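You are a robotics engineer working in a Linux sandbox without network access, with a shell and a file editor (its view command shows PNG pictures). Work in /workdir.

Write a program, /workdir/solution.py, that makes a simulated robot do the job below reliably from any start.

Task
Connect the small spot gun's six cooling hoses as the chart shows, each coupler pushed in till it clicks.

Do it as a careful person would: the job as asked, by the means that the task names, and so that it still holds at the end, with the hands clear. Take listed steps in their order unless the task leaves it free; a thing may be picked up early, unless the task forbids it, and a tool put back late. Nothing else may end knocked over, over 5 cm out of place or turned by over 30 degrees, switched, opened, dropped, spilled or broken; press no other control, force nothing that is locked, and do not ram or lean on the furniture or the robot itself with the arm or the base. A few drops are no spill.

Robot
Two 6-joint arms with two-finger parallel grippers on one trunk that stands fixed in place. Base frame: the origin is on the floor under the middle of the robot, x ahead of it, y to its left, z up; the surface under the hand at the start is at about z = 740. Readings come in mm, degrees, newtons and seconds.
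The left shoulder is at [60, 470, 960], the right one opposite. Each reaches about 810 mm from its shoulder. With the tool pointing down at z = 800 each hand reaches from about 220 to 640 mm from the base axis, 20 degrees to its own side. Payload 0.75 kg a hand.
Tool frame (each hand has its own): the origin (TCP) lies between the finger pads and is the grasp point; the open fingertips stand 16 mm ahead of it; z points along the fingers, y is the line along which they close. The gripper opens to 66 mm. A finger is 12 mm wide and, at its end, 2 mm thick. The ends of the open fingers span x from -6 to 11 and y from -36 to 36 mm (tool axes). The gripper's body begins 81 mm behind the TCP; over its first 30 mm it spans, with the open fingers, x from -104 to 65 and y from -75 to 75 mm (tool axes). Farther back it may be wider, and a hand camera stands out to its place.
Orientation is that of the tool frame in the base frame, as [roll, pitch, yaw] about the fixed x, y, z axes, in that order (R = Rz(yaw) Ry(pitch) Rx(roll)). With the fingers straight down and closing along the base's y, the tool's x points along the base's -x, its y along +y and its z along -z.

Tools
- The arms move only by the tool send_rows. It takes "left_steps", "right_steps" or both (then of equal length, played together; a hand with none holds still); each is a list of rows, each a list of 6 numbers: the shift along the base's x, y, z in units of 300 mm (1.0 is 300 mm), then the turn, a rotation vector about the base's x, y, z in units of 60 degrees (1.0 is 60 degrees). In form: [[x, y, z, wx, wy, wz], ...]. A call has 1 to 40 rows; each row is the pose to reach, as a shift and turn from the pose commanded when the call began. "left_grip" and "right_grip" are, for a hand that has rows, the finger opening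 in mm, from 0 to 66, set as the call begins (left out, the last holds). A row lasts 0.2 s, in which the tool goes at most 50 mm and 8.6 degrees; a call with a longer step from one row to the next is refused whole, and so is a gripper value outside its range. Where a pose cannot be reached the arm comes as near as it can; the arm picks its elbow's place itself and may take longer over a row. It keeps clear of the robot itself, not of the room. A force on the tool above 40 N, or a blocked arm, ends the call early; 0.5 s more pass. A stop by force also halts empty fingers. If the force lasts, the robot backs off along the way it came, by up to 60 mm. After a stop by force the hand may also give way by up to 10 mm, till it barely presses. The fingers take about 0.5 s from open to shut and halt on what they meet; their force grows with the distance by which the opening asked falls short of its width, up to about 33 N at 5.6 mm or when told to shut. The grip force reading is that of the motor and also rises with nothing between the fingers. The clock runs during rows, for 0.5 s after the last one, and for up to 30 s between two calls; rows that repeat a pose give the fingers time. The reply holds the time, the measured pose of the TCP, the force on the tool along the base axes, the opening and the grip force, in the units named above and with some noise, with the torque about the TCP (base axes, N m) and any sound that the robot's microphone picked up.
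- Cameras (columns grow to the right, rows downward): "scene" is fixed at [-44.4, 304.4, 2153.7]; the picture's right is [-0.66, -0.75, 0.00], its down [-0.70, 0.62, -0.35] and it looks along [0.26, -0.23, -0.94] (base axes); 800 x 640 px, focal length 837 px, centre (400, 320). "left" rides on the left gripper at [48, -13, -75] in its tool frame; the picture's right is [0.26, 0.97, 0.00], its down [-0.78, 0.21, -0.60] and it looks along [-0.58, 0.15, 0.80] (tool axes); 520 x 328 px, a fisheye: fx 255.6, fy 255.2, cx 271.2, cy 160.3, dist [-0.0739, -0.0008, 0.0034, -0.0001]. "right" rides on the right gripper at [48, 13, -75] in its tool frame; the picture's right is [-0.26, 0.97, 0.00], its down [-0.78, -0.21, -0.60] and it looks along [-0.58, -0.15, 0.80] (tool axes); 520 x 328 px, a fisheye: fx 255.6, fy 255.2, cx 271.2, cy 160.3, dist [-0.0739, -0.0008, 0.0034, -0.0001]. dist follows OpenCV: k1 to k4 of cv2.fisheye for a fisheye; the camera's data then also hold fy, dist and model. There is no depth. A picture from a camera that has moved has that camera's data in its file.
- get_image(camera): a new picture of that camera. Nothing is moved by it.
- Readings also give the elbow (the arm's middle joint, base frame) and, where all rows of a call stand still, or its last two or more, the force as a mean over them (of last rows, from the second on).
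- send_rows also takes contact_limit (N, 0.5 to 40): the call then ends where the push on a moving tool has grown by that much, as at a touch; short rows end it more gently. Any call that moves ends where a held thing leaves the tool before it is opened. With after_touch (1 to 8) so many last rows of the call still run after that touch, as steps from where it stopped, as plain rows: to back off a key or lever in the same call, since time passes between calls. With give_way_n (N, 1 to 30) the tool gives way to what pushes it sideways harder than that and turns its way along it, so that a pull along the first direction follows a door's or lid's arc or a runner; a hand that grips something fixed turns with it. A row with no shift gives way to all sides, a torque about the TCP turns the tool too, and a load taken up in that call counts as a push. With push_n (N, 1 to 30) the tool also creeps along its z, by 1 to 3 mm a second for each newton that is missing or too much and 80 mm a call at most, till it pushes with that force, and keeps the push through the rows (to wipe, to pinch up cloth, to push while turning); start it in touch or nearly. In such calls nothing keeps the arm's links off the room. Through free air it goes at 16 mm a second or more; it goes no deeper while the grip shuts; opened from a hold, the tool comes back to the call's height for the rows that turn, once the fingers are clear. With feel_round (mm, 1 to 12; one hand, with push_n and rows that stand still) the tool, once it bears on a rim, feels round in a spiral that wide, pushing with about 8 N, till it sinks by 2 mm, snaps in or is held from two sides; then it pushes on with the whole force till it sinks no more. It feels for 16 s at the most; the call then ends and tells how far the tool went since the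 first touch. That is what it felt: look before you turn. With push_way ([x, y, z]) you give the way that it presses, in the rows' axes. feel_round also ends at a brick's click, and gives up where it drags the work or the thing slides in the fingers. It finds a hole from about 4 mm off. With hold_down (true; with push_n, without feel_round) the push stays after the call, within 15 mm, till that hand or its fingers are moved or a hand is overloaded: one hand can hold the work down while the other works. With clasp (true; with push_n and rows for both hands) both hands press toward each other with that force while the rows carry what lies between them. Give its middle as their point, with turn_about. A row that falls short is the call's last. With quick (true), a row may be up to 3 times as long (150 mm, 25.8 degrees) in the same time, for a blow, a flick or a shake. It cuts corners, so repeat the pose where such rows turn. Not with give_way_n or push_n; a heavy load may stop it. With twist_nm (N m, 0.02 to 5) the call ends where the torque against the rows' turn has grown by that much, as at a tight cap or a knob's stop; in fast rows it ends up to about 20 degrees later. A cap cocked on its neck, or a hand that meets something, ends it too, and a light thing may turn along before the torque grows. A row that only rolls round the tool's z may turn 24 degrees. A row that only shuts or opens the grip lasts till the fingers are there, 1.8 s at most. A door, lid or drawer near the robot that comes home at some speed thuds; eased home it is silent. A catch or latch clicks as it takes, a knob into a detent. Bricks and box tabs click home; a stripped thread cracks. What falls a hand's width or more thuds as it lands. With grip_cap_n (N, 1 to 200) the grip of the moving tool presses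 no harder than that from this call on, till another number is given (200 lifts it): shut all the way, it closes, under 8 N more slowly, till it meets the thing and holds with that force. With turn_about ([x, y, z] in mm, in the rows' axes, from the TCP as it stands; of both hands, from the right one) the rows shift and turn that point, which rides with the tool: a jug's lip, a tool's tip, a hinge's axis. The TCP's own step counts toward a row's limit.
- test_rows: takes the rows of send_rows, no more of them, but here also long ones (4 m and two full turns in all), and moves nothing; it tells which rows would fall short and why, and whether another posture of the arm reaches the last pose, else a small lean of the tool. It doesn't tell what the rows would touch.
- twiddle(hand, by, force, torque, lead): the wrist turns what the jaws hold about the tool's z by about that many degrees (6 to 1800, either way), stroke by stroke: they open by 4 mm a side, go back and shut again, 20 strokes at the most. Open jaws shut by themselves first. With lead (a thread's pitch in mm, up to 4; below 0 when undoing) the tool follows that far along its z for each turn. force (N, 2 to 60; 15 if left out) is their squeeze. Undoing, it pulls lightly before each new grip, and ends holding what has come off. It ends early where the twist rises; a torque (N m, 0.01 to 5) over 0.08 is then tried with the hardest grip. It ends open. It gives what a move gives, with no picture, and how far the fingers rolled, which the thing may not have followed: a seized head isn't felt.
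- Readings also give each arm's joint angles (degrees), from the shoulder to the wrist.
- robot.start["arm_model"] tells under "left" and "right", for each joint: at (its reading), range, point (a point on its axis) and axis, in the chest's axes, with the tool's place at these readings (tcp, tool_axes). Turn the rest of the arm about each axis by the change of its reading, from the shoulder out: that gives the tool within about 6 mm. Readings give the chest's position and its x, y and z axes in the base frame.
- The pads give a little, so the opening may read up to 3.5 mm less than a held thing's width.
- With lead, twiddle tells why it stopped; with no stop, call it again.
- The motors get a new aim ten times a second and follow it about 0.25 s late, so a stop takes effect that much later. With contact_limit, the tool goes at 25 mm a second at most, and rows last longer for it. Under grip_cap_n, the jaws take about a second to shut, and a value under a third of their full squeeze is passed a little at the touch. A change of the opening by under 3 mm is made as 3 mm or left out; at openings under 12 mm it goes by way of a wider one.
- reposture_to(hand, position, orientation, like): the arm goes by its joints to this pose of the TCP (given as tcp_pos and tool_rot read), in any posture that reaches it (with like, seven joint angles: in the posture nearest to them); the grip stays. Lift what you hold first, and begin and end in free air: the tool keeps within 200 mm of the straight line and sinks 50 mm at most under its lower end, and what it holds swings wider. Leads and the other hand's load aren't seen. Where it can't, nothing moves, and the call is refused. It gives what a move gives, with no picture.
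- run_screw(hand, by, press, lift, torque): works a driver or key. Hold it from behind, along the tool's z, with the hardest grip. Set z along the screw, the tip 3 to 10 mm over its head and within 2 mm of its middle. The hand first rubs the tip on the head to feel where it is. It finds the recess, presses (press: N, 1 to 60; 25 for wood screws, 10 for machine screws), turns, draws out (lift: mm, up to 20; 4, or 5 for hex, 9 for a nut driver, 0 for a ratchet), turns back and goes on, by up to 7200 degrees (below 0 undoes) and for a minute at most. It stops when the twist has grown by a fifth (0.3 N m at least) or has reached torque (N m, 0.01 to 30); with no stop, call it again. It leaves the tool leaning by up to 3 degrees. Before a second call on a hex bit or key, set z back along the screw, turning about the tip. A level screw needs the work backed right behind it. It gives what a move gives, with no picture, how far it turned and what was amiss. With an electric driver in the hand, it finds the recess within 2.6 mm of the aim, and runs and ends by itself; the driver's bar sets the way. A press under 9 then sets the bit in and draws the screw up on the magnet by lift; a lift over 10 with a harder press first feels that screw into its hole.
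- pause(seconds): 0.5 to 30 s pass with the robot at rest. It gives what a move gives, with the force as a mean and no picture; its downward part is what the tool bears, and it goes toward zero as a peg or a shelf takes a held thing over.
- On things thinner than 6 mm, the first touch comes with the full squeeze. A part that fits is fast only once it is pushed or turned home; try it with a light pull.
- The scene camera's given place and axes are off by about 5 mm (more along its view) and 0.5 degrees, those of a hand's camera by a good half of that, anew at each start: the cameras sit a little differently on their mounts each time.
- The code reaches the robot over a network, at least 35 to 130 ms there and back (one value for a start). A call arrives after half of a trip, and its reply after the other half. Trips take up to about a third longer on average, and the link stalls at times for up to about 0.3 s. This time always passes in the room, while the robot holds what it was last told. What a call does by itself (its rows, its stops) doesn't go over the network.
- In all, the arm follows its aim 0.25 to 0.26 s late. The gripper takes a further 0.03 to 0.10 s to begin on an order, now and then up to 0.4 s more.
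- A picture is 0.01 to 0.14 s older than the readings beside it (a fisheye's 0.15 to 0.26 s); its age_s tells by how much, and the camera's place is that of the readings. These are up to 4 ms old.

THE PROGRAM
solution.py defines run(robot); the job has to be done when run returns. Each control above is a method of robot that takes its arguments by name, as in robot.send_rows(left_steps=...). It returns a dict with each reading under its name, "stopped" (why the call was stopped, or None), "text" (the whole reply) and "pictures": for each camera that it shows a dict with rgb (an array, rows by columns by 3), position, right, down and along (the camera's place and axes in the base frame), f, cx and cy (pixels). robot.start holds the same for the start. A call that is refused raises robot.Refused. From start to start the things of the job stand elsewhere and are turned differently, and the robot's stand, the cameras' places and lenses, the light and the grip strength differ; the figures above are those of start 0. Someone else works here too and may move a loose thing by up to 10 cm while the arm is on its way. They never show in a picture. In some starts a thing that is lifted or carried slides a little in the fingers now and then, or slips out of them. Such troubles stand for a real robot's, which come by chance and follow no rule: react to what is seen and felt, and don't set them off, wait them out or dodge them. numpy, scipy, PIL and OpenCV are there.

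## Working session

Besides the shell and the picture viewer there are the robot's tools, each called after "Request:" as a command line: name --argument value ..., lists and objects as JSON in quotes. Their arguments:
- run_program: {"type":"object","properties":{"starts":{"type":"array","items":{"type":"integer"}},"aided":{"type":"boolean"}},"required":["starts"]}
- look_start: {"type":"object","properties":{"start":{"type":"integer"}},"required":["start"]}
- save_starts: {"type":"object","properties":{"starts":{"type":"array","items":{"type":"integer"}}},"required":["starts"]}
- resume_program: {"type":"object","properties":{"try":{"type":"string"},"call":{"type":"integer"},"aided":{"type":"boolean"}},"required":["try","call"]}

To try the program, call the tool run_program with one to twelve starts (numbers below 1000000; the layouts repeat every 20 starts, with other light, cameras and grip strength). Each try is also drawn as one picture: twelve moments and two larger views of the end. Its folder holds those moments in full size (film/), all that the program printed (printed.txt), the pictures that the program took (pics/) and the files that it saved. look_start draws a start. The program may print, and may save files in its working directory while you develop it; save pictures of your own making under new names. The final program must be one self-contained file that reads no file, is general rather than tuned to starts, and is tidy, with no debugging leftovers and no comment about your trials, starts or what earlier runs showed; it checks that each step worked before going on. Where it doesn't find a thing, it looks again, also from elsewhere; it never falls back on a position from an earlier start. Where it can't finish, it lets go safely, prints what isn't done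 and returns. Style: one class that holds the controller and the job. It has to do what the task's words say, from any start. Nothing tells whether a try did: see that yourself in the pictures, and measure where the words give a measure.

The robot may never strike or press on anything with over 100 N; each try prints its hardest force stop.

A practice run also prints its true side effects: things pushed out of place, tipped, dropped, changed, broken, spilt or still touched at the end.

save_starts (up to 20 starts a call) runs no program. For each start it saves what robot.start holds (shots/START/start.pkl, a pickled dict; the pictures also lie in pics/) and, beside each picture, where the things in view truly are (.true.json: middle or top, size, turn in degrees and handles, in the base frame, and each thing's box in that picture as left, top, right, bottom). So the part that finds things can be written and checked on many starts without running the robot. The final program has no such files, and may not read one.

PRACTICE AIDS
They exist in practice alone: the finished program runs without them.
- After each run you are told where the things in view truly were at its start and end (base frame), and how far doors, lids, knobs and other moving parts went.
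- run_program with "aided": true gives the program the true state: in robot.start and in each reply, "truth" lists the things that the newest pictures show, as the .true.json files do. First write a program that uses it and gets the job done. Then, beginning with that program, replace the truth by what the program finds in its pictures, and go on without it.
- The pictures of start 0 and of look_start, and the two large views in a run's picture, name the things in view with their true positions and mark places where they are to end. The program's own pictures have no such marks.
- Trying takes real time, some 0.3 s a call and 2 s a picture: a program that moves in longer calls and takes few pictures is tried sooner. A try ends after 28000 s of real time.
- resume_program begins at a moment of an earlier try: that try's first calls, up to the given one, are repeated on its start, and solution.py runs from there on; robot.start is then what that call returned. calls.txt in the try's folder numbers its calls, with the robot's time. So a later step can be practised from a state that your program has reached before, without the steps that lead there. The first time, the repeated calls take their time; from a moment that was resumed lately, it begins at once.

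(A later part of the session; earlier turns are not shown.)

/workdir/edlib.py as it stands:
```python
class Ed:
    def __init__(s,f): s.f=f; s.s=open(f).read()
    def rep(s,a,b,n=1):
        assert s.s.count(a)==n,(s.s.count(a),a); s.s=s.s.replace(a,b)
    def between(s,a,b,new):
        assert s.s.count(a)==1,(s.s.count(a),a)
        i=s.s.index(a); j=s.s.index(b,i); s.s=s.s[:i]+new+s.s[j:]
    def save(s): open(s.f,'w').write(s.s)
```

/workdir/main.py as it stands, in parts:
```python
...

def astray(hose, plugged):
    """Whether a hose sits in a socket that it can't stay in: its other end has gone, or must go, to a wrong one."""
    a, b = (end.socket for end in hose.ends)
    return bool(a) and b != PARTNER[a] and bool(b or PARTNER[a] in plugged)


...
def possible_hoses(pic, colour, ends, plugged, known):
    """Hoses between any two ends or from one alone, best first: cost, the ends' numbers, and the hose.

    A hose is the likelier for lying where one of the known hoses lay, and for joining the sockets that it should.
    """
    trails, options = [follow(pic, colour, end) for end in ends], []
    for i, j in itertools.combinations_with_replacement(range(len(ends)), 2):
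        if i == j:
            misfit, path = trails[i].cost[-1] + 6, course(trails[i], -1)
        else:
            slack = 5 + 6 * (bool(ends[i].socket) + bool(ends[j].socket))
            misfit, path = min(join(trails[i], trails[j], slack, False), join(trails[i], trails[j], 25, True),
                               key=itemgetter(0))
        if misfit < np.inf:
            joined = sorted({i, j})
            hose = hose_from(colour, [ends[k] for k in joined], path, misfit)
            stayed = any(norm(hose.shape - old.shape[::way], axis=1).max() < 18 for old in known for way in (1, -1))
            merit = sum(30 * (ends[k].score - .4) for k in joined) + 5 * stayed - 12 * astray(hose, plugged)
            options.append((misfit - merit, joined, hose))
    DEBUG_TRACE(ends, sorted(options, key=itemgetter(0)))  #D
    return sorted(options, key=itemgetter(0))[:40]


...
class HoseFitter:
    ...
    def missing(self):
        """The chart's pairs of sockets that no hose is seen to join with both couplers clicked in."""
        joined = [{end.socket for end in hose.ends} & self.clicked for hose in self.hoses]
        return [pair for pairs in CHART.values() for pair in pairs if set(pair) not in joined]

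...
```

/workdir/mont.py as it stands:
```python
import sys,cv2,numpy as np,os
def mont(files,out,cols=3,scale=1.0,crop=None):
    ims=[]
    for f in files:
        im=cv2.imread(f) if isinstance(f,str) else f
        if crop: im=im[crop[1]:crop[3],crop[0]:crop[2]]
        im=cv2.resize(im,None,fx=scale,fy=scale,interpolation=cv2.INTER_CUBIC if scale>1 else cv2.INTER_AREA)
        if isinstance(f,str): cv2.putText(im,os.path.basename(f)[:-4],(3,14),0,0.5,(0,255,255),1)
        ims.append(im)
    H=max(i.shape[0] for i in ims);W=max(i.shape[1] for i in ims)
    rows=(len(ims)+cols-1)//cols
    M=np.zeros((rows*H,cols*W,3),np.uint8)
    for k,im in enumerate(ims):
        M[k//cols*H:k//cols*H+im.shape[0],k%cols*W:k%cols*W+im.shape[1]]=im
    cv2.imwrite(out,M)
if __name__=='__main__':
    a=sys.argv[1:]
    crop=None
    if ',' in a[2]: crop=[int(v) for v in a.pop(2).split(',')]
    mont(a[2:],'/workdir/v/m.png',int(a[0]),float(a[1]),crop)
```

```bash
cd /workdir && cat debug_tail.py && cat build.py && cat dev2.py && cat t31.py && cat t33.py && cat plan_test.py && python3 summ.py 023
```

```text
# ---- development only
import time as _time, pickle as _pickle, os as _os, builtins as _b
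np.set_printoptions(precision=1, suppress=True, linewidth=220)
_D = dict(n=0, log=[], t0=_time.time(), cycle=0, ims=[], limit=LIMIT, stdout=False)
def print(*a):
    if _D['stdout'] or str(a[0]).startswith(('Not', 'All')): _b.print(*a)
    with open('dbg.txt', 'a') as f: _b.print(*a, file=f)
def DEBUG_FIT(pic, T, edges, support):
    if 'dbg' not in pic:
        pic['dbg'] = cv2.resize(pic['rgb'][..., ::-1], None, fx=2, fy=2, interpolation=cv2.INTER_CUBIC)
        _D['n'] += 1; pic['dbgn'] = _D['n']
    for p, g in zip(pixels(pic, apply(T, edges.points)), support):
        if abs(p).max() < 3000: cv2.circle(pic['dbg'], tuple((p * 2 + .5).round().astype(int).tolist()), 1, (0, 255, 0) if g > .3 else (255, 0, 255), -1)
    cv2.imwrite('f%02d_%03d.jpg' % (_D['cycle'], pic['dbgn']), pic['dbg'])
def DEBUG_SEND(s, hand):
    r = s.reading
    _D['log'].append((_D['cycle'], hand, s.command[hand], s.side[hand], {k: v for k, v in r.items() if k not in ('pictures', 'truth')}))
    odd = [l for l in r['text'].split('\n') if not l.startswith(('left_', 'right_', 'left j', 'right j', 'chest', 't:', 'stops so', 'heard: snap', 'Waits')) and l.strip()]
    if odd: print('   !!', r['t'], hand, [l[-75:] if 'reach' in l else l[:85] for l in odd])
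def DEBUG_READINGS(s, colour, readings):
    print(' ', colour, [round(c) for c, _ in readings[:4]], [[e.socket or (tuple(e.pose[:2, 3].round().astype(int).tolist()), round(float(e.score), 2)) for e in h.ends] + [round(h.doubt)] for h in s.hoses if h.colour == colour])
    if colour == 'red': _top(s, None)
def DEBUG_TRACE(ends, options):
    if _D.get('trace'):
        print('   ends', [(k, e.socket or (*e.pose[:2, 3].round().astype(int).tolist(), round(bearing(e.pose[:3, 0])), round(float(e.score), 2))) for k, e in enumerate(ends)])
        print('   opts', [(round(c), *j) for c, j, _ in options[:12]])
def _desc(plan):
    if not plan: return 'none'
    g = plan.grasp
    return '%.0f %s %s (%.0f,%.0f) yaw %.0f %s tilt %.0f lean %.0f %s-> %s %s' % (plan.cost, g.hand, g.colour, *g.thing[:2, 3], bearing(g.thing[:3, 0]), 'hose' if g.on_hose else 'end', np.degrees(np.arccos(min(-g.held[2, 2], 1))), np.degrees(np.arcsin(g.thing[2, 1])), 'flip ' * int(g.held[1, 1] < 0), plan.socket or (g.seat or '') + '~', plan.goal if plan.socket else '(%.0f,%.0f) yaw %.0f' % (*plan.goal[:2, 3], bearing(plan.goal[:3, 0])))
def DEBUG_OPTION(s, delay, plans, plan):
    if not plan: return print('    option %.0f' % delay, plans.__name__, 'none')
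    hose = plans.gi_frame.f_locals['hose']
    print('    option %.0f' % delay, hose.shape[-1, :2].round(), _desc(plan))
    if plan: _D[id(plan.grasp)] = hose, plan.grasp
def _foresee(s, plan):
    hose = _D[id(plan.grasp)][0]; g = plan.grasp; k = norm(hose.shape - g.thing[:3, 3], axis=1).argmin(); yaw = bearing(g.thing[:3, 0])
    if plan.socket:
        spin = -winding(hose.shape, hose.ends[0].socket, plan.socket); P = socket_pose(s.gun, plan.socket)
        w = [(g.thing, 0), (g.way_out[-1], 0), (P @ pose(-53 * EX), spin), (P @ pose(-15 * EX), spin)]
    else: w = [(g.thing, 0), (g.way_out[-1], 0), (plan.goal, wrap(bearing(plan.goal[:3, 0]) - yaw))]
    return dragged(hose, [k], np.array([[[*T[:2, 3], a]] for T, a in w]), not plan.socket)[0]
def _top(s, plan):
    S = .8; x1 = s.gun[0, 3] + 70; y1 = s.gun[1, 3] + 420; p = s.scene; c = p['position']
    xs = x1 - np.arange(int(420 * S)) / S; ys = y1 - np.arange(int(1000 * S)) / S
    o = sample(p['rgb'], pixels(p, lattice(xs, ys, [LYING_Z]))).reshape(len(xs), len(ys), 3)[..., ::-1].copy()
    def uv(P):
        P = np.atleast_2d(P); P = c + (P - c) * ((LYING_Z - c[2]) / (P[:, 2] - c[2]))[:, None]
        return np.column_stack([(y1 - P[:, 1]) * S, (x1 - P[:, 0]) * S])
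    for k, h in enumerate(s.hoses):
        col = [(0, 255, 255), (0, 255, 0), (255, 255, 255)][k % 3]
        cv2.polylines(o, [(uv(h.shape) * 16).astype(np.int32)], False, col, 1, cv2.LINE_AA, 4)
        for e in h.ends: cv2.circle(o, tuple(uv(e.pose[:3, 3])[0].astype(int).tolist()), 10 if e.score else 15, col if e.score else (0, 0, 0), 1, cv2.LINE_AA)
    lab = '%d' % (_D['cycle'] + 1)
    if plan:
        a = uv(plan.grasp.thing[:3, 3])[0].astype(int).tolist()
        b = uv((socket_pose(s.gun, plan.socket) if plan.socket else plan.goal)[:3, 3])[0].astype(int).tolist()
        cv2.arrowedLine(o, a, b, (255, 0, 255), 1, cv2.LINE_AA, tipLength=.05); lab += ' %s %s' % (plan.grasp.hand, plan.socket)
        for q in uv(_foresee(s, plan)): cv2.circle(o, tuple(q.astype(int).tolist()), 2, (255, 0, 255), -1)
    cv2.putText(o, lab, (3, 330), 0, .6, (0, 255, 255), 2)
    cv2.imwrite('top%02d.jpg' % (_D['cycle'] + 1), o)
    state = {k: v for k, v in s.__dict__.items() if k not in ('robot', 'reading', 'scene', 'hoses', 'picture')}
    _pickle.dump(dict(log=_D['log']), open('log.pkl', 'wb'))
    _pickle.dump(dict(state=state, t=s.reading['t'], hoses=[(h.colour, h.shape, [tuple(e) for e in h.ends], h.doubt) for h in s.hoses], pic={k: v for k, v in p.items() if isinstance(k, str) and k not in ('maps', 'rgb', 'dbg')}, png=cv2.imencode('.png', p['rgb'])[1]), open('state%02d.pkl' % (_D['cycle'] + 1), 'wb'))
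def DEBUG_PLAN(s, plan):
    _top(s, plan); _D['cycle'] += 1
    print('== %d t=%.0f real=%.0f' % (_D['cycle'], s.reading['t'], _time.time() - _D['t0']), _desc(plan))
    if _D['cycle'] > _D['limit']: raise _Done
class _Done(Exception): pass
_D['force'] = FORCED; _D['now'] = None
_missing, _choices = HoseFitter.missing, HoseFitter.choices
def _forced_missing(s):
    m = _missing(s)
    if not m and _D['force']:
        print('  COMPLETE'); _D['force'] -= 1; _D['now'] = str(np.random.default_rng().choice(s.plugged)); return ['xx']
    return m
def _forced_choices(s, hose):
    for way in (hose, reverse(hose)):
        if _D['now'] and way.ends[0].socket == _D['now']:
            _D['now'] = None
            yield -500, s.unplug_plans(way, crowd_of([h for h in s.hoses if h is not hose]))
    if not (hose.ends[0].socket and hose.ends[1].socket) or _missing(s): yield from _choices(s, hose)
HoseFitter.missing, HoseFitter.choices = _forced_missing, _forced_choices
def run(robot):
    try: HoseFitter(robot).run()
    except _Done: _b.print('cycle limit')
import sys,re
s=open('/workdir/main.py').read()
if sys.argv[1]=='final':
    s=''.join(l for l in s.splitlines(True) if not l.rstrip().endswith('#D'))
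else:
    s+=open('/workdir/debug_tail.py').read().replace('LIMIT',sys.argv[1]).replace('FORCED',(sys.argv[2:] or ['0'])[0])
open('/workdir/solution.py','w').write(s)
import re,glob,json,pickle,sys,os,types,numpy as np,cv2
def load(path='main.py',debug=False):
    m=types.ModuleType('m'); s=open('/workdir/'+path).read()
    if debug: s+=open('/workdir/debug_tail.py').read().replace('LIMIT','99').replace('FORCED','0')
    else: s=''.join(l for l in s.splitlines(True) if not l.rstrip().endswith('#D'))
    sys.modules['m']=m; exec(compile(s,path,'exec'),m.__dict__); return m
def loadpic(f):
    d=json.load(open(f[:-4]+'.json')); d={k:(np.array(v,float) if isinstance(v,list) else v) for k,v in d.items()}
    d['rgb']=cv2.imread(f)[...,::-1].copy(); return d
def nums(s): return [float(x) for x in re.findall(r'-?\d+\.?\d*',s)]
def state(run,start,c,m):
    S=pickle.load(open('runs/%s_start%s/state%02d.pkl'%(run,start,c),'rb'))
    pic=dict(S['pic']); pic['rgb']=cv2.imdecode(S['png'],1)
    hoses=[m.Hose(*(h[0],h[1],[m.End(*e) for e in h[2]],h[3] if len(h)>3 else 0)[:len(m.Hose._fields)]) for h in S['hoses']]
    return S['state'],hoses,pic
def events(d):
    "hand pictures with their debug lines"
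    T=open(d+'/dbg.txt').read(); files=[f for f in sorted(glob.glob(d+'/pics/*.png')) if 'scene' not in f and '/000_' not in f]
    ev=[]
    for c in T.split('\n== ')[1:]:
        h=c.split('\n')[0]
        for l in c.split('\n'):
            if l.startswith(('  hover','  near','  sight','  lodged','  seat')): ev.append((int(h.split()[0]),h,l))
    return [(f,)+e for f,e in zip(files[len(files)-len(ev):],ev)]
from dev2 import *
from mont import mont
run=sys.argv[1]; ims=[]; n=0; rows=[]
for d in sorted(glob.glob('runs/%s_start*'%run)):
    s=d.split('start')[-1]; T=open(d+'/dbg.txt').read()
    for c in T.split('\n== ')[1:]:
        h=c.split('\n')[0]; L=c.split('\n'); k=int(h.split()[0])
        if ' hose ' not in h or (s=='19' and k>28): continue
        n+=1
        hov=[nums(l) for l in L if l.startswith('  hover')]; near=[nums(l) for l in L if l.startswith('  near')]; at=[nums(l) for l in L if l.startswith('   at')]
        F=sorted(glob.glob(d+'/f%02d_*.jpg'%k)); bad='FAILED' in c; w=re.findall(r'width (\S+)',c)[:1]
        print('%s/%d'%(s,k),'FAIL' if bad else '    ','lean',h.split('lean')[1].split()[0],[(x[3],x[6],x[-1]) for x in hov],[(x[2],x[-1]) for x in near],[a[2] for a in at],at[-1][5] if at else '',w)
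        if bad and F:
            o=np.hstack([cv2.imread(f)[:420,300:780] for f in (F[0],F[-1])]); cv2.putText(o,'%s/%d %s'%(s,k,w),(3,22),0,.8,(0,255,255),2); ims.append(o)
print(n,len(ims)); mont(ims[:18],'v/m.png',3); o=cv2.imread('v/m.png'); cv2.imwrite('v/m.png',cv2.resize(o,None,fx=.68,fy=.68,interpolation=cv2.INTER_AREA))
# margin of the best reading with other pairings, for states whose red/blue seated hoses are truly right
from dev2 import *
from multiprocessing import Pool
m=load()
def work(a):
    run,s,c=a; st,old,pic=state(run,s,c,m); known=state(run,s,c-1,m)[1] if c>1 else []; m.blank_gun(pic,st['gun']); out=[]
    for colour in m.CHART:
        if sum(m.COLOUR[n]==colour for n in st['plugged'])<3: continue
        R=m.trace_hoses(pic,colour,st['gun'],st['plugged'],known)
        good=[t for t,H in R if not any(m.astray(h,st['plugged']) for h in H)]; bad=[(t,H) for t,H in R if any(m.astray(h,st['plugged']) for h in H)]
        out.append((round((bad[0][0] if bad else 999)-(good[0] if good else 999)),run,s,c,colour,[(''.join(e.socket or '?' for e in h.ends),round(h.doubt)) for h in bad[0][1]] if bad else None))
    return out
if __name__=='__main__':
    A=[]
    for run in sys.argv[1:]:
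        for d in glob.glob('runs/%s_start*'%run):
            s=d.split('start')[-1]
            if (run,s) in (('022','10'),('022','5')): continue
            F=sorted(glob.glob(d+'/state*.pkl'))
            A+=[(run,s,int(f[-6:-4])) for f in F if len(pickle.load(open(f,'rb'))['state']['plugged']) in (6,8,10,12)][:9]
    print(len(A))
    with Pool(2) as p: O=sorted(sum(p.map(work,A,1),[]))
    for o in O[:22]: print(o)
    print(np.percentile([o[0] for o in O],[5,10,25,50]))
# plan on saved states: plan_test.py RUN start/cycle ...
from dev2 import *
import time
m=load(debug=True); m._D['stdout']=True
for a in sys.argv[2:]:
    s,c=a.split('/'); st,H,pic=state(sys.argv[1],s,int(c),m); os.chdir('tmp')
    f=m.HoseFitter.__new__(m.HoseFitter); f.__dict__.update(st); f.clicked=set(f.clicked); f.hoses=H; f.reading={'t':0}
    f.picture=lambda cam:dict(pic)
    print(a); t=time.time(); f.survey(); t1=time.time(); p=f.best_plan(); print('  ->',m._desc(p),'%.1f %.1f'%(t1-t,time.time()-t1)); os.chdir('..')
start5 OK 1:Lr>5 2:Rr>D 3:Rr>F 4:Lr>6 5:Lb>2 6:Rb>C 7:Lb>3 8:Rb>E 9:Lb>A[left] 10:Lb>1 11:Lb>A 12:Lr>B 13:Lrh>~ 14:Lr>4 15:Rb>E~!L 16:Rb>E 17:Rb>C~!L!t 18:Rb>C 19:Lb>3~!L 20:Lb>3
start10 OK 1:Rr>~ 2:Rb>E 3:Rbh>~ 4:Lb>3 5:Rr>F 6:Rrh>~ 7:Rrh>~[look] 8:Rr>~ 9:Rr>~ 10:Rr>6 11:Lr>~ 12:Lr>B 13:Lrh>~ 14:Lr>4[look] 15:Lrh>~ 16:Lr>4 17:Rr>D!L[plug] 18:Rr>D 19:Lrh>~ 20:Lr>5 21:Lb>2x2 22:Rb>C 23:Lb>A 24:Lb>1 25:Rr>6~!L 26:Rr>6[sight] 27:Lr>6 28:Lr>4~!L 29:Lr>4x7[plug] 30:Lr>4 31:Lr>5~!L 32:Lr>5
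start12 OK 1:Rr>F 2:Lr>6[short] 3:Rrh>~ 4:Rr>6[left] 5:Lr>6 6:Lr>B 7:Rr>4 8:Rr>D 9:Lrh>~ 10:Lr>5 11:Lb>2 12:Rb>C 13:Rb>E 14:Lb>3 15:Lb>A 16:Lb>1 17:Lb>A~!L[sight] 18:Rr>D~!L 19:Rr>D 20:Rr>D~!L 21:Rr>D
start13 OK 1:Rr>F 2:Lr>6[short] 3:Rrh>~[grip] 4:Rrh>~ 5:Rr>6 6:Rr>D 7:Lr>5[short] 8:Lrh>~ 9:Lr>5 10:Lr>B 11:Lrh>~ 12:Lr>4 13:Lb>2 14:Rb>C 15:Lb>A 16:Lb>1 17:Rb>E 18:Lb>3 19:Rb>E~!L 20:Rb>E 21:Rr>F~!L 22:Rr>F 23:Lb>3~!L 24:Lb>3x2
start14 OK 1:Rr>4x3 2:Lr>B 3:Rr>F 4:Rr>6 5:Lb>2x2 6:Rb>C 7:Rr>D 8:Lr>5 9:Rb>E 10:Lb>3[short] 11:Rbh>~ 12:Lb>3 13:Lb>A 14:Lb>1!b[short] 15:Lbh>~!f 16:Lb>1x3!L!b 17:Rr>5~!L 18:Rr>5[short] 19:Rr>5 20:Rr>4~!L 21:Rr>4[look] 22:Lrh>~[look] 23:Lrh>~!f[left] 24:Lrh>~[grip] 25:Rr>4[look] 26:Rrh>~!f 27:Lb>2[grip] 28:Lb>2 29:Rr>4[look] 30:Lrh>~ 31:Lrh>~ 32:Lrh>~ 33:Lrh>~ 34:Lrh>~[grip] 35:Lrh>~ 36:Lr>B~!L 37:Lr>~ 38:Lr>B 39:Lrh>~ 40:Rr>4[grip] 41:Rrh>~ 42:Lrh>~ 43:Rrh>~ 44:Rr>4 45:Rb>3~!L!t 46:Rbh>~[grip] 47:Lb>3[left] 48:Rb>3[look] 49:Rbh>~[grip] 50:Lbh>~ 51:Rb>3 52:Rr>D~!L[reach]
start15 FAIL 1:Rr>F 2:Rr>6[sight] 3:Rrh>~ 4:Rr>6 5:Rr>D 6:Lr>5 7:Lr>B 8:Rr>4[left] 9:Lr>4!f[short] 10:Lrh>~ 11:Lrh>~ 12:Rr>4x2 13:Lb>2 14:Rb>C 15:Rb>E 16:Lb>3 17:Lb>A 18:Lb>1 19:Lb>1~!L 20:Lbh>~[grip] 21:Lb>A~!L!t 22:none 23:none 24:none 25:none 26:none 27:none 28:none 29:none 30:none 31:none 32:none 33:none 34:none 35:none 36:none 37:none 38:none 39:none 40:none 41:none 42:none 43:none 44:none 45:none 46:none 47:none 48:none 49:none 50:none 51:none 52:none 53:none 54:none 55:none 56:none 57:none 58:none 59:none 60:none 61:none
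start16 OK 1:Lr>B 2:Rr>4 3:Rr>F 4:Rr>6 5:Rb>C 6:Lb>2 7:Rr>D 8:Lr>5 9:Lb>3 10:Rb>E 11:Lb>A 12:Lb>1 13:Rr>D~!L!t 14:Rr>D 15:Rb>C~!L!t 16:Rb>C 17:Lb>2~!L 18:Lb>2
start17 OK 1:Lr>B 2:Lrh>~ 3:Lr>4 4:Rr>F 5:Rr>6 6:Rb>C 7:Lb>2x3 8:Lb>3 9:Rb>E 10:Rr>D[short] 11:Rrh>~ 12:Rr>~ 13:Rr>Dx2!L 14:Lrh>~[grip] 15:Lr>~ 16:Lrh>~[look] 17:Rrh>~ 18:Rr>D~!L 19:Rr>D 20:Rr>5 21:Lb>A[left] 22:Lb>A 23:Lb>1 24:Rb>3~!L 25:Rb>3 26:Lb>A~!L 27:Lb>A 28:Rr>D~!L 29:Rr>D
start18 OK 1:Lr>B 2:Rr>4 3:Rr>F 4:Rr>6 5:Rr>D[short] 6:Rr>D!f[short] 7:Lb>3 8:Rb>E 9:Rr>D 10:Rrh>~[grip] 11:Lrh>~ 12:Lr>5!f[sight] 13:Lr>5 14:Rb>C 15:Lb>2x2 16:Lb>A 17:Lb>1x5 18:Rb>C~!L 19:Rb>C 20:Rr>6~!L 21:Rr>6 22:Lb>A~!L 23:Lb>A
start19 FAIL 1:Lr>B 2:Rr>4 3:Rr>F 4:Lr>6 5:Rb>E 6:Lb>3[short] 7:Rbh>~[grip] 8:Lb>3 9:Rb>C 10:Lb>2 11:Lb>A 12:Lb>1 13:Lrh>~ 14:Lr>5 15:Rr>~ 16:Rr>D 17:Rb>C~!L 18:Rb>C 19:Rb>C~!L 20:Rb>C 21:Rr>5~!L!t 22:Lrh>~ 23:Lr>~ 24:Lrh>~ 25:Rrh>~!f 26:Rrh>~[look] 27:Rrh>~[grip] 28:Rr>D~!L!t 29:none 30:none 31:none 32:none 33:none 34:none 35:none 36:none 37:Lrh>~[look] 38:Lrh>~[grip] 39:Lrh>~[look] 40:Lrh>~[look] 41:Lrh>~[look] 42:Lrh>~!f 43:Lrh>~[look] 44:Lrh>~!f 45:Lrh>~[look] 46:Lrh>~[grip] 47:Lrh>~[grip] 48:Lrh>~!f 49:Rr>D[look] 50:Rr>D[look] 51:Lrh>~ 52:Lrh>~[grip] 53:Lrh>~[look] 54:Rrh>~[look] 55:Rrh>~!f 56:Rr>D[look] 57:Rrh>~[look] 58:Lrh>~[grip] 59:Rrh>~[look] 60:Lrh>~[grip] 61:Rrh>~
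```

```bash
cd /workdir && cp main.py main_023.py && python3 - <<'EOF'
from edlib import Ed
e=Ed('main.py')
e.rep('''            stayed = any(norm(hose.shape - old.shape[::way], axis=1).max() < 18 for old in known for way in (1, -1))
            merit = sum(30 * (ends[k].score - .4) for k in joined) + 5 * stayed - 12 * astray(hose, plugged)
''','''            stayed = any(norm(hose.shape - old.shape[::way], axis=1).max() < 18 for old in known for way in (1, -1))
            settled = len(seats(hose)) == 2 and seats(hose) in map(seats, known)
            merit = (sum(30 * (ends[k].score - .4) for k in joined) + 5 * stayed + 15 * settled
                     - 14 * astray(hose, plugged))
''')
e.rep('''    A hose is the likelier for lying where one of the known hoses lay, and for joining the sockets that it should.
''','''    A hose is the likelier for lying or sitting where a known hose did, and for joining the sockets that it should.
''')
e.rep('''def astray(hose, plugged):''','''def seats(hose):
    return {end.socket for end in hose.ends if end.socket}


def astray(hose, plugged):''')
e.rep('''        joined = [{end.socket for end in hose.ends} & self.clicked for hose in self.hoses]''','''        joined = [seats(hose) & self.clicked for hose in self.hoses]''')
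e.save()
EOF
python3 t31.py 023; python3 t31.py 022 | tail -60
```

```text
10/3      lean 0 [(0.91, 0.7, 0.86)] [(3.4, 0.72)] [-7.0, -2.2, -0.5] 3.5 ['6.4']
10/6      lean 0 [(0.8, -1.3, 1.0)] [(-0.3, 1.0)] [-6.8, -1.6, -0.4] 4.6 ['6.2']
10/7 FAIL lean 0 [(0.6, 1.3, 0.92)] [(1.3, 0.0)] []  []
10/13      lean 0 [(0.86, -3.6, 0.83)] [(-3.2, 0.5)] [-8.0, -3.2, -2.9] 24.5 ['6.0']
10/15      lean 12 [(0.82, -3.0, 1.0)] [(-0.6, 1.0)] [-8.0, -0.2, 0.8] -2.9 ['6.2']
10/19      lean 0 [(0.83, 0.1, 0.56)] [(-1.5, 0.47)] [-10.7, -0.7, 0.3] 4.1 ['6.6']
12/3      lean 0 [(0.95, -1.9, 0.97)] [(-2.9, 1.0)] [-7.2, -2.7, -0.0] 3.9 ['6.1']
12/9      lean -12 [(0.89, -4.9, 1.0)] [(-4.9, 1.0)] [-7.9, -4.4, -4.2] 18.9 ['7.0']
13/3 FAIL lean 12 [(0.69, -2.0, 0.5)] [(-2.2, 0.5)] [-6.9, -3.2, -3.1, -3.0] 13.0 ['4.6']
13/4      lean 0 [(0.81, -0.2, 1.0)] [(3.0, 0.92)] [-7.7, -2.7, 1.4] 2.5 ['6.1']
13/8      lean 0 [(0.91, -4.4, 1.0)] [(-2.4, 1.0)] [-7.9, -4.5, -4.3, -4.2] 20.6 ['6.8']
13/11      lean 0 [(0.77, -6.2, 1.0)] [(-5.9, 1.0)] [-7.3, -5.0, -4.8, -4.4] 20.3 ['6.8']
14/11      lean 12 [(0.94, -4.7, 1.0)] [(-4.1, 1.0)] [-7.5, -1.4, 0.5] 3.6 ['6.2']
14/15      lean 12 [(0.89, -7.9, 0.5)] [(-7.6, 0.5)] [-8.0, -4.9, -4.8] 24.9 ['6.2']
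14/22 FAIL lean 0 [(0.64, -7.0, 0.81)] [(-6.1, 0.25)] []  []
14/23 FAIL lean 12 [(0.6, -9.2, 0.5)] [(-8.9, 0.5)] [-9.4, -9.5, -8.1, -8.0] 29.8 ['4.2']
14/24 FAIL lean 12 [(0.92, -8.9, 0.5)] [(-8.9, 0.5)] [-5.6, -2.8, -1.8, -1.8] 6.2 ['2.2']
14/26      lean 12 [(0.78, -0.7, 0.97)] [(3.8, 0.86)] [-7.7, -2.3, 0.2] 4.4 ['6.0']
14/30      lean 0 [(0.8, 1.0, 0.97)] [(3.3, 0.94)] [-5.3, -3.1, 0.6] 3.6 ['6.0']
14/31      lean 0 [(0.84, 1.1, 0.5)] [(-0.3, 0.5)] [-6.0, -2.1, 0.3] 4.9 ['6.8']
14/32      lean 0 [(0.85, 0.5, 0.44)] [(0.6, 0.36)] [-7.2, -2.8, -0.8] 3.0 ['6.2']
14/33      lean 0 [(0.86, -0.5, 0.58)] [(-4.5, 0.97)] [-6.7, -2.2, -1.6, 0.5] 4.3 ['6.6']
14/34 FAIL lean 0 [(0.83, -0.5, 0.64)] [(1.3, 0.36)] [-5.8, -1.2, 0.1] 3.5 ['4.2']
14/35      lean 0 [(0.86, -0.6, 0.58)] [(-1.0, 0.47)] [-8.9, -1.5, 0.7] 3.8 ['6.4']
14/39      lean 0 [(0.87, -3.4, 0.89)] [(-5.0, 0.97)] [-7.8, -1.8, -0.1] 3.6 ['6.8']
14/41      lean 0 [(0.9, -0.1, 0.94)] [(-2.5, 1.0)] [-7.6, -2.3, 0.6] 6.4 ['6.0']
14/42      lean 0 [(0.79, -3.0, 0.64)] [(-3.1, 0.42)] [-7.5, -1.5, 0.9] 5.5 ['5.8']
14/43      lean 0 [(0.82, -0.8, 0.61)] [(-1.1, 0.58)] [-6.2, -2.4, -0.2] 4.1 ['6.2']
14/46 FAIL lean 0 [(0.75, -1.3, 0.5)] [(-1.6, 0.5)] [-9.3, -2.2, -0.1] 3.4 ['0.4']
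14/49 FAIL lean 0 [(0.87, -1.5, 0.5)] [(-0.2, 0.5)] [-6.8, -2.1, 0.7] 3.8 ['0.4']
14/50      lean 0 [(0.88, 1.0, 0.66)] [(-1.0, 0.64)] [-7.2, -2.3, -0.5] 5.7 ['6.0']
15/3      lean 0 [(0.95, -4.9, 1.0)] [(-5.6, 1.0)] [-7.4, -2.4, -2.7, -2.6] 14.5 ['6.2']
15/10      lean -12 [(0.85, -3.7, 0.97)] [(-0.1, 1.0)] [-7.7, -3.8, -2.9, -2.7] 10.7 ['6.2']
15/11      lean 0 [(0.9, -4.9, 1.0)] [(-4.4, 1.0)] [-7.3, -4.4, -3.6, -3.3] 20.8 ['6.8']
15/20 FAIL lean 0 [(0.8, -2.9, 0.39)] [(-3.6, 0.36)] [-7.8, -1.7, 0.2] 6.1 ['3.5']
17/2      lean -12 [(0.67, 1.2, 0.64)] [(0.4, 0.56)] [-7.3, -2.3, -0.4] 4.7 ['5.9']
17/11      lean 12 [(0.61, -3.0, 1.0)] [(-2.2, 1.0)] [-6.4, -2.7, 0.4] 4.7 ['5.9']
17/14 FAIL lean -12 [(0.64, 0.4, 0.5)] [(0.1, 0.5)] [-7.4, -1.5, 0.5] 5.6 ['2.3']
17/16 FAIL lean 0 [(0.67, 1.8, 0.23)] [] []  []
17/17      lean 0 [(0.9, -1.8, 0.47)] [(-2.6, 0.5)] [-10.1, -2.2, -0.4] 3.7 ['5.6']
18/10 FAIL lean 0 [(0.83, -2.2, 0.86)] [(-1.5, 0.5)] [-9.9, -2.7, 0.1] 4.1 ['4.6']
18/11      lean 0 [(0.73, -1.4, 0.58)] [(-3.2, 0.5)] [-6.7, -1.8, 0.5] 5.0 ['6.1']
19/7 FAIL lean -12 [(0.97, -6.8, 0.84)] [(-6.3, 0.9)] [-7.4, -6.0, -5.3, -4.6] 19.8 ['12.2']
19/13      lean 0 [(0.85, -4.9, 1.0)] [(-5.2, 1.0)] [-8.2, -0.7, -1.4, -1.1] 12.0 ['6.2']
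19/22      lean 0 [(0.59, -4.9, 0.42)] [(-6.8, 0.5)] [-7.1, -6.0, -5.8] 25.8 ['6.0']
19/24      lean 0 [(0.61, -3.3, 1.0)] [(-3.2, 0.89)] [-7.5, -3.1, -2.2, -2.1] 9.4 ['6.2']
19/25      lean -24 [(0.58, -0.9, 0.47)] [(-5.1, 0.43)] [-7.1, -5.0, -4.7] 24.1 ['5.5']
19/26 FAIL lean 0 [(0.35, -3.9, 0.0)] [] []  []
19/27 FAIL lean -12 [(0.9, -3.5, 0.5)] [(-4.0, 0.51)] [-6.1, -1.8, -1.1] 8.5 ['0.5']
5/13      lean 0 [(0.91, -4.5, 1.0)] [(-4.4, 1.0)] [-6.6, -4.0, -3.8] 21.6 ['6.6']
50 15
1/9 FAIL lean -12 [(0.82, -1.8, 0.17)] [] []  []
1/10 FAIL lean -12 [(0.73, -0.5, 0.08)] [] []  []
1/21      lean 0 [(0.79, -2.0, 0.97)] [(0.4, 0.94)] [-7.5, -2.7, -0.0] 6.9 ['5.4']
10/4      lean 0 [(0.65, 0.3, 0.86)] [(5.0, 0.83)] [-7.5, -2.4, -2.2, -1.7] 3.2 ['6.4']
10/14      lean 12 [(0.84, -2.3, 0.58)] [(-4.4, 0.67)] [-7.1, -2.1, -0.9] 5.0 ['6.2']
11/4      lean 0 [(0.79, -3.9, 0.53)] [(-8.6, 1.0)] [-10.1, -9.5, -10.0, -9.4] 27.8 ['6.7']
11/6      lean 0 [(0.93, -7.9, 1.0)] [(-6.6, 1.0)] [-8.2, -7.4, -7.2, -7.2] 2.7 ['6.1']
11/10      lean 0 [(0.93, 1.4, 0.5)] [(1.1, 0.5)] [-5.3, -3.2, 0.3] 5.2 ['6.3']
2/1      lean 35 [(0.91, -0.9, 0.5)] [(-0.7, 0.5)] [-5.7, -1.5, -1.2] 7.1 ['6.3']
2/13      lean -12 [(0.79, -5.0, 0.5)] [(-9.1, 0.86)] [-10.4, -8.6, -8.8, -8.6] 23.1 ['6.3']
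2/14      lean 0 [(0.89, -9.2, 0.92)] [(-12.5, 1.0)] [-12.1, -11.9, -11.7, -12.1] 5.0 ['6.3']
3/11      lean 0 [(0.8, -4.7, 0.75)] [(-6.3, 0.72)] [-8.1, -6.6, -6.1, -5.7] 23.6 ['6.5']
4/10 FAIL lean 0 [(0.96, -2.3, 0.42)] [(-2.4, 0.33)] []  []
4/11 FAIL lean 12 [(0.89, -3.8, 0.36)] [(-4.8, 0.33)] []  []
4/12      lean 0 [(0.96, -2.4, 0.39)] [(-2.8, 0.39)] [-6.0, -1.0, -0.3] 4.4 ['6.6']
4/15      lean 0 [(0.9, -6.5, 0.97)] [(-5.2, 1.0)] [-6.4, -1.5, -0.3] 5.7 ['5.7']
4/22      lean 0 [(0.8, -5.5, 0.47)] [(-9.1, 0.56)] [-7.8, -6.1, -5.7, -6.0] 1.6 ['6.9']
5/5 FAIL lean 12 [(0.86, -3.9, 0.5)] [(-3.9, 0.0)] []  []
5/6      lean -12 [(0.62, -3.6, 0.5)] [(-1.1, 0.5)] [-7.9, -2.5, -2.1, -1.6] 14.1 ['5.6']
5/7 FAIL lean 0 [(0.96, -2.3, 0.42)] [(-1.0, 0.22)] []  []
5/8      lean -12 [(0.52, 3.9, 0.5)] [(1.9, 0.5)] [-6.0, -3.7, -2.9, -2.5] 11.4 ['6.6']
5/9      lean 12 [(0.75, 0.9, 0.69)] [(0.9, 0.47)] [-7.2, -4.9, -4.5, -4.0] 22.2 ['3.5']
5/10 FAIL lean 12 [(0.38, -0.2, 0.47)] [] []  []
5/11      lean 12 [(0.67, 0.9, 0.44)] [(1.6, 0.4)] [-8.0, -1.7, -0.6] 5.3 ['3.8']
5/12 FAIL lean 0 [(0.48, 0.7, 0.12)] [] []  []
5/13 FAIL lean 12 [(0.29, 0.9, 0.09)] [] []  []
5/14 FAIL lean 24 [(0.42, 0.9, 0.0)] [] []  []
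5/15 FAIL lean -24 [(0.58, 2.8, 0.07)] [] []  []
5/16 FAIL lean 0 [(0.59, 0.7, 0.03)] [] []  []
5/17 FAIL lean -12 [(0.64, 1.3, 0.13)] [] []  []
5/18 FAIL lean -12 [(0.42, 0.9, 0.0)] [] []  []
5/19 FAIL lean 0 [(0.37, 1.0, 0.02)] [] []  []
5/23 FAIL lean 12 [(0.42, -4.0, 0.0)] [] []  []
5/24      lean -12 [(0.49, -3.7, 0.42)] [(-0.5, 0.39)] [-7.3, -3.4, -0.3] 5.3 ['3.1']
5/25 FAIL lean -12 [(0.48, -2.3, 0.0)] [] []  []
5/26 FAIL lean 0 [(0.6, -2.0, 0.02)] [] []  []
5/27 FAIL lean -12 [(0.44, -1.7, 0.4)] [] []  []
5/28 FAIL lean 0 [(0.56, -0.1, 0.15)] [] []  []
5/29 FAIL lean 0 [(0.52, -2.0, 0.5)] [(-1.2, 0.5)] [-7.4, -2.1, 0.4] 4.0 ['0.0']
5/30 FAIL lean -12 [(0.6, 1.9, 0.06)] [] []  []
5/31 FAIL lean 12 [(0.68, -1.8, 0.5)] [(-0.0, 0.5)] [-9.1, -5.9, -5.8, -5.6] 21.5 ['0.0']
5/32 FAIL lean -12 [(0.5, -0.8, 0.33)] [] []  []
5/33 FAIL lean 12 [(0.94, 1.3, 0.39)] [(-1.0, 0.31)] []  []
5/34 FAIL lean 12 [(0.74, -0.7, 0.54)] [(-0.5, 0.5)] [-7.5, -1.4, -0.9] 7.1 ['0.0']
5/35      lean 0 [] [] []  []
6/10      lean 0 [(0.86, -0.1, 0.39)] [(-0.8, 0.39)] [-6.6, -1.3, 0.1] 4.7 ['6.9']
6/14      lean 0 [(0.94, -4.6, 0.5)] [(-7.6, 0.78)] [-7.2, -5.4, -5.2, -5.4] 3.2 ['6.6']
7/4      lean 12 [(0.92, -4.0, 0.44)] [(-4.7, 0.44)] [-6.3, -2.4, -1.7, -1.6] 13.9 ['6.2']
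7/9      lean 0 [(0.85, -1.4, 1.0)] [(-0.0, 0.83)] [-7.1, -2.3, 0.1] 4.2 ['5.9']
7/14      lean 0 [(0.9, -4.5, 0.42)] [(-4.8, 0.39)] [-6.7, -1.1, -0.3] 4.7 ['6.7']
7/16      lean 12 [(0.86, -4.8, 0.5)] [(-4.6, 0.5)] [-7.2, -3.3, -3.0, -2.9] 9.3 ['9.5']
8/2      lean 0 [(0.85, -1.9, 0.47)] [(-3.5, 0.42)] [-6.5, -2.9, -2.3, -1.8] 14.6 ['6.8']
8/8 FAIL lean -12 [(0.67, -1.6, 0.5)] [(3.8, 0.54)] [-6.9, -2.9, -0.6] 6.6 ['6.1']
8/11 FAIL lean -12 [(0.21, -7.7, 0.15)] [] []  []
8/12 FAIL lean -12 [(0.54, -5.1, 0.5)] [(-3.5, 0.58)] [-7.9, -4.4, -4.0, -3.7] 17.8 ['11.8']
8/13      lean -24 [(0.79, 1.7, 0.5)] [(5.2, 0.47)] [-8.4, -2.6, -1.0] 6.3 ['6.1']
8/16      lean 0 [(0.9, -6.7, 0.97)] [(-6.2, 0.86)] [-9.2, -2.9, -2.6, -2.5] 15.2 ['5.3']
8/20 FAIL lean -12 [(0.73, 2.8, 0.5)] [(4.6, 0.69)] [-6.9, -1.4, -0.0] 5.3 ['12.9']
8/25      lean 0 [(0.9, -1.8, 0.97)] [(1.4, 0.89)] [-6.9, -1.3, 0.8] 4.5 ['5.3']
67 35
```

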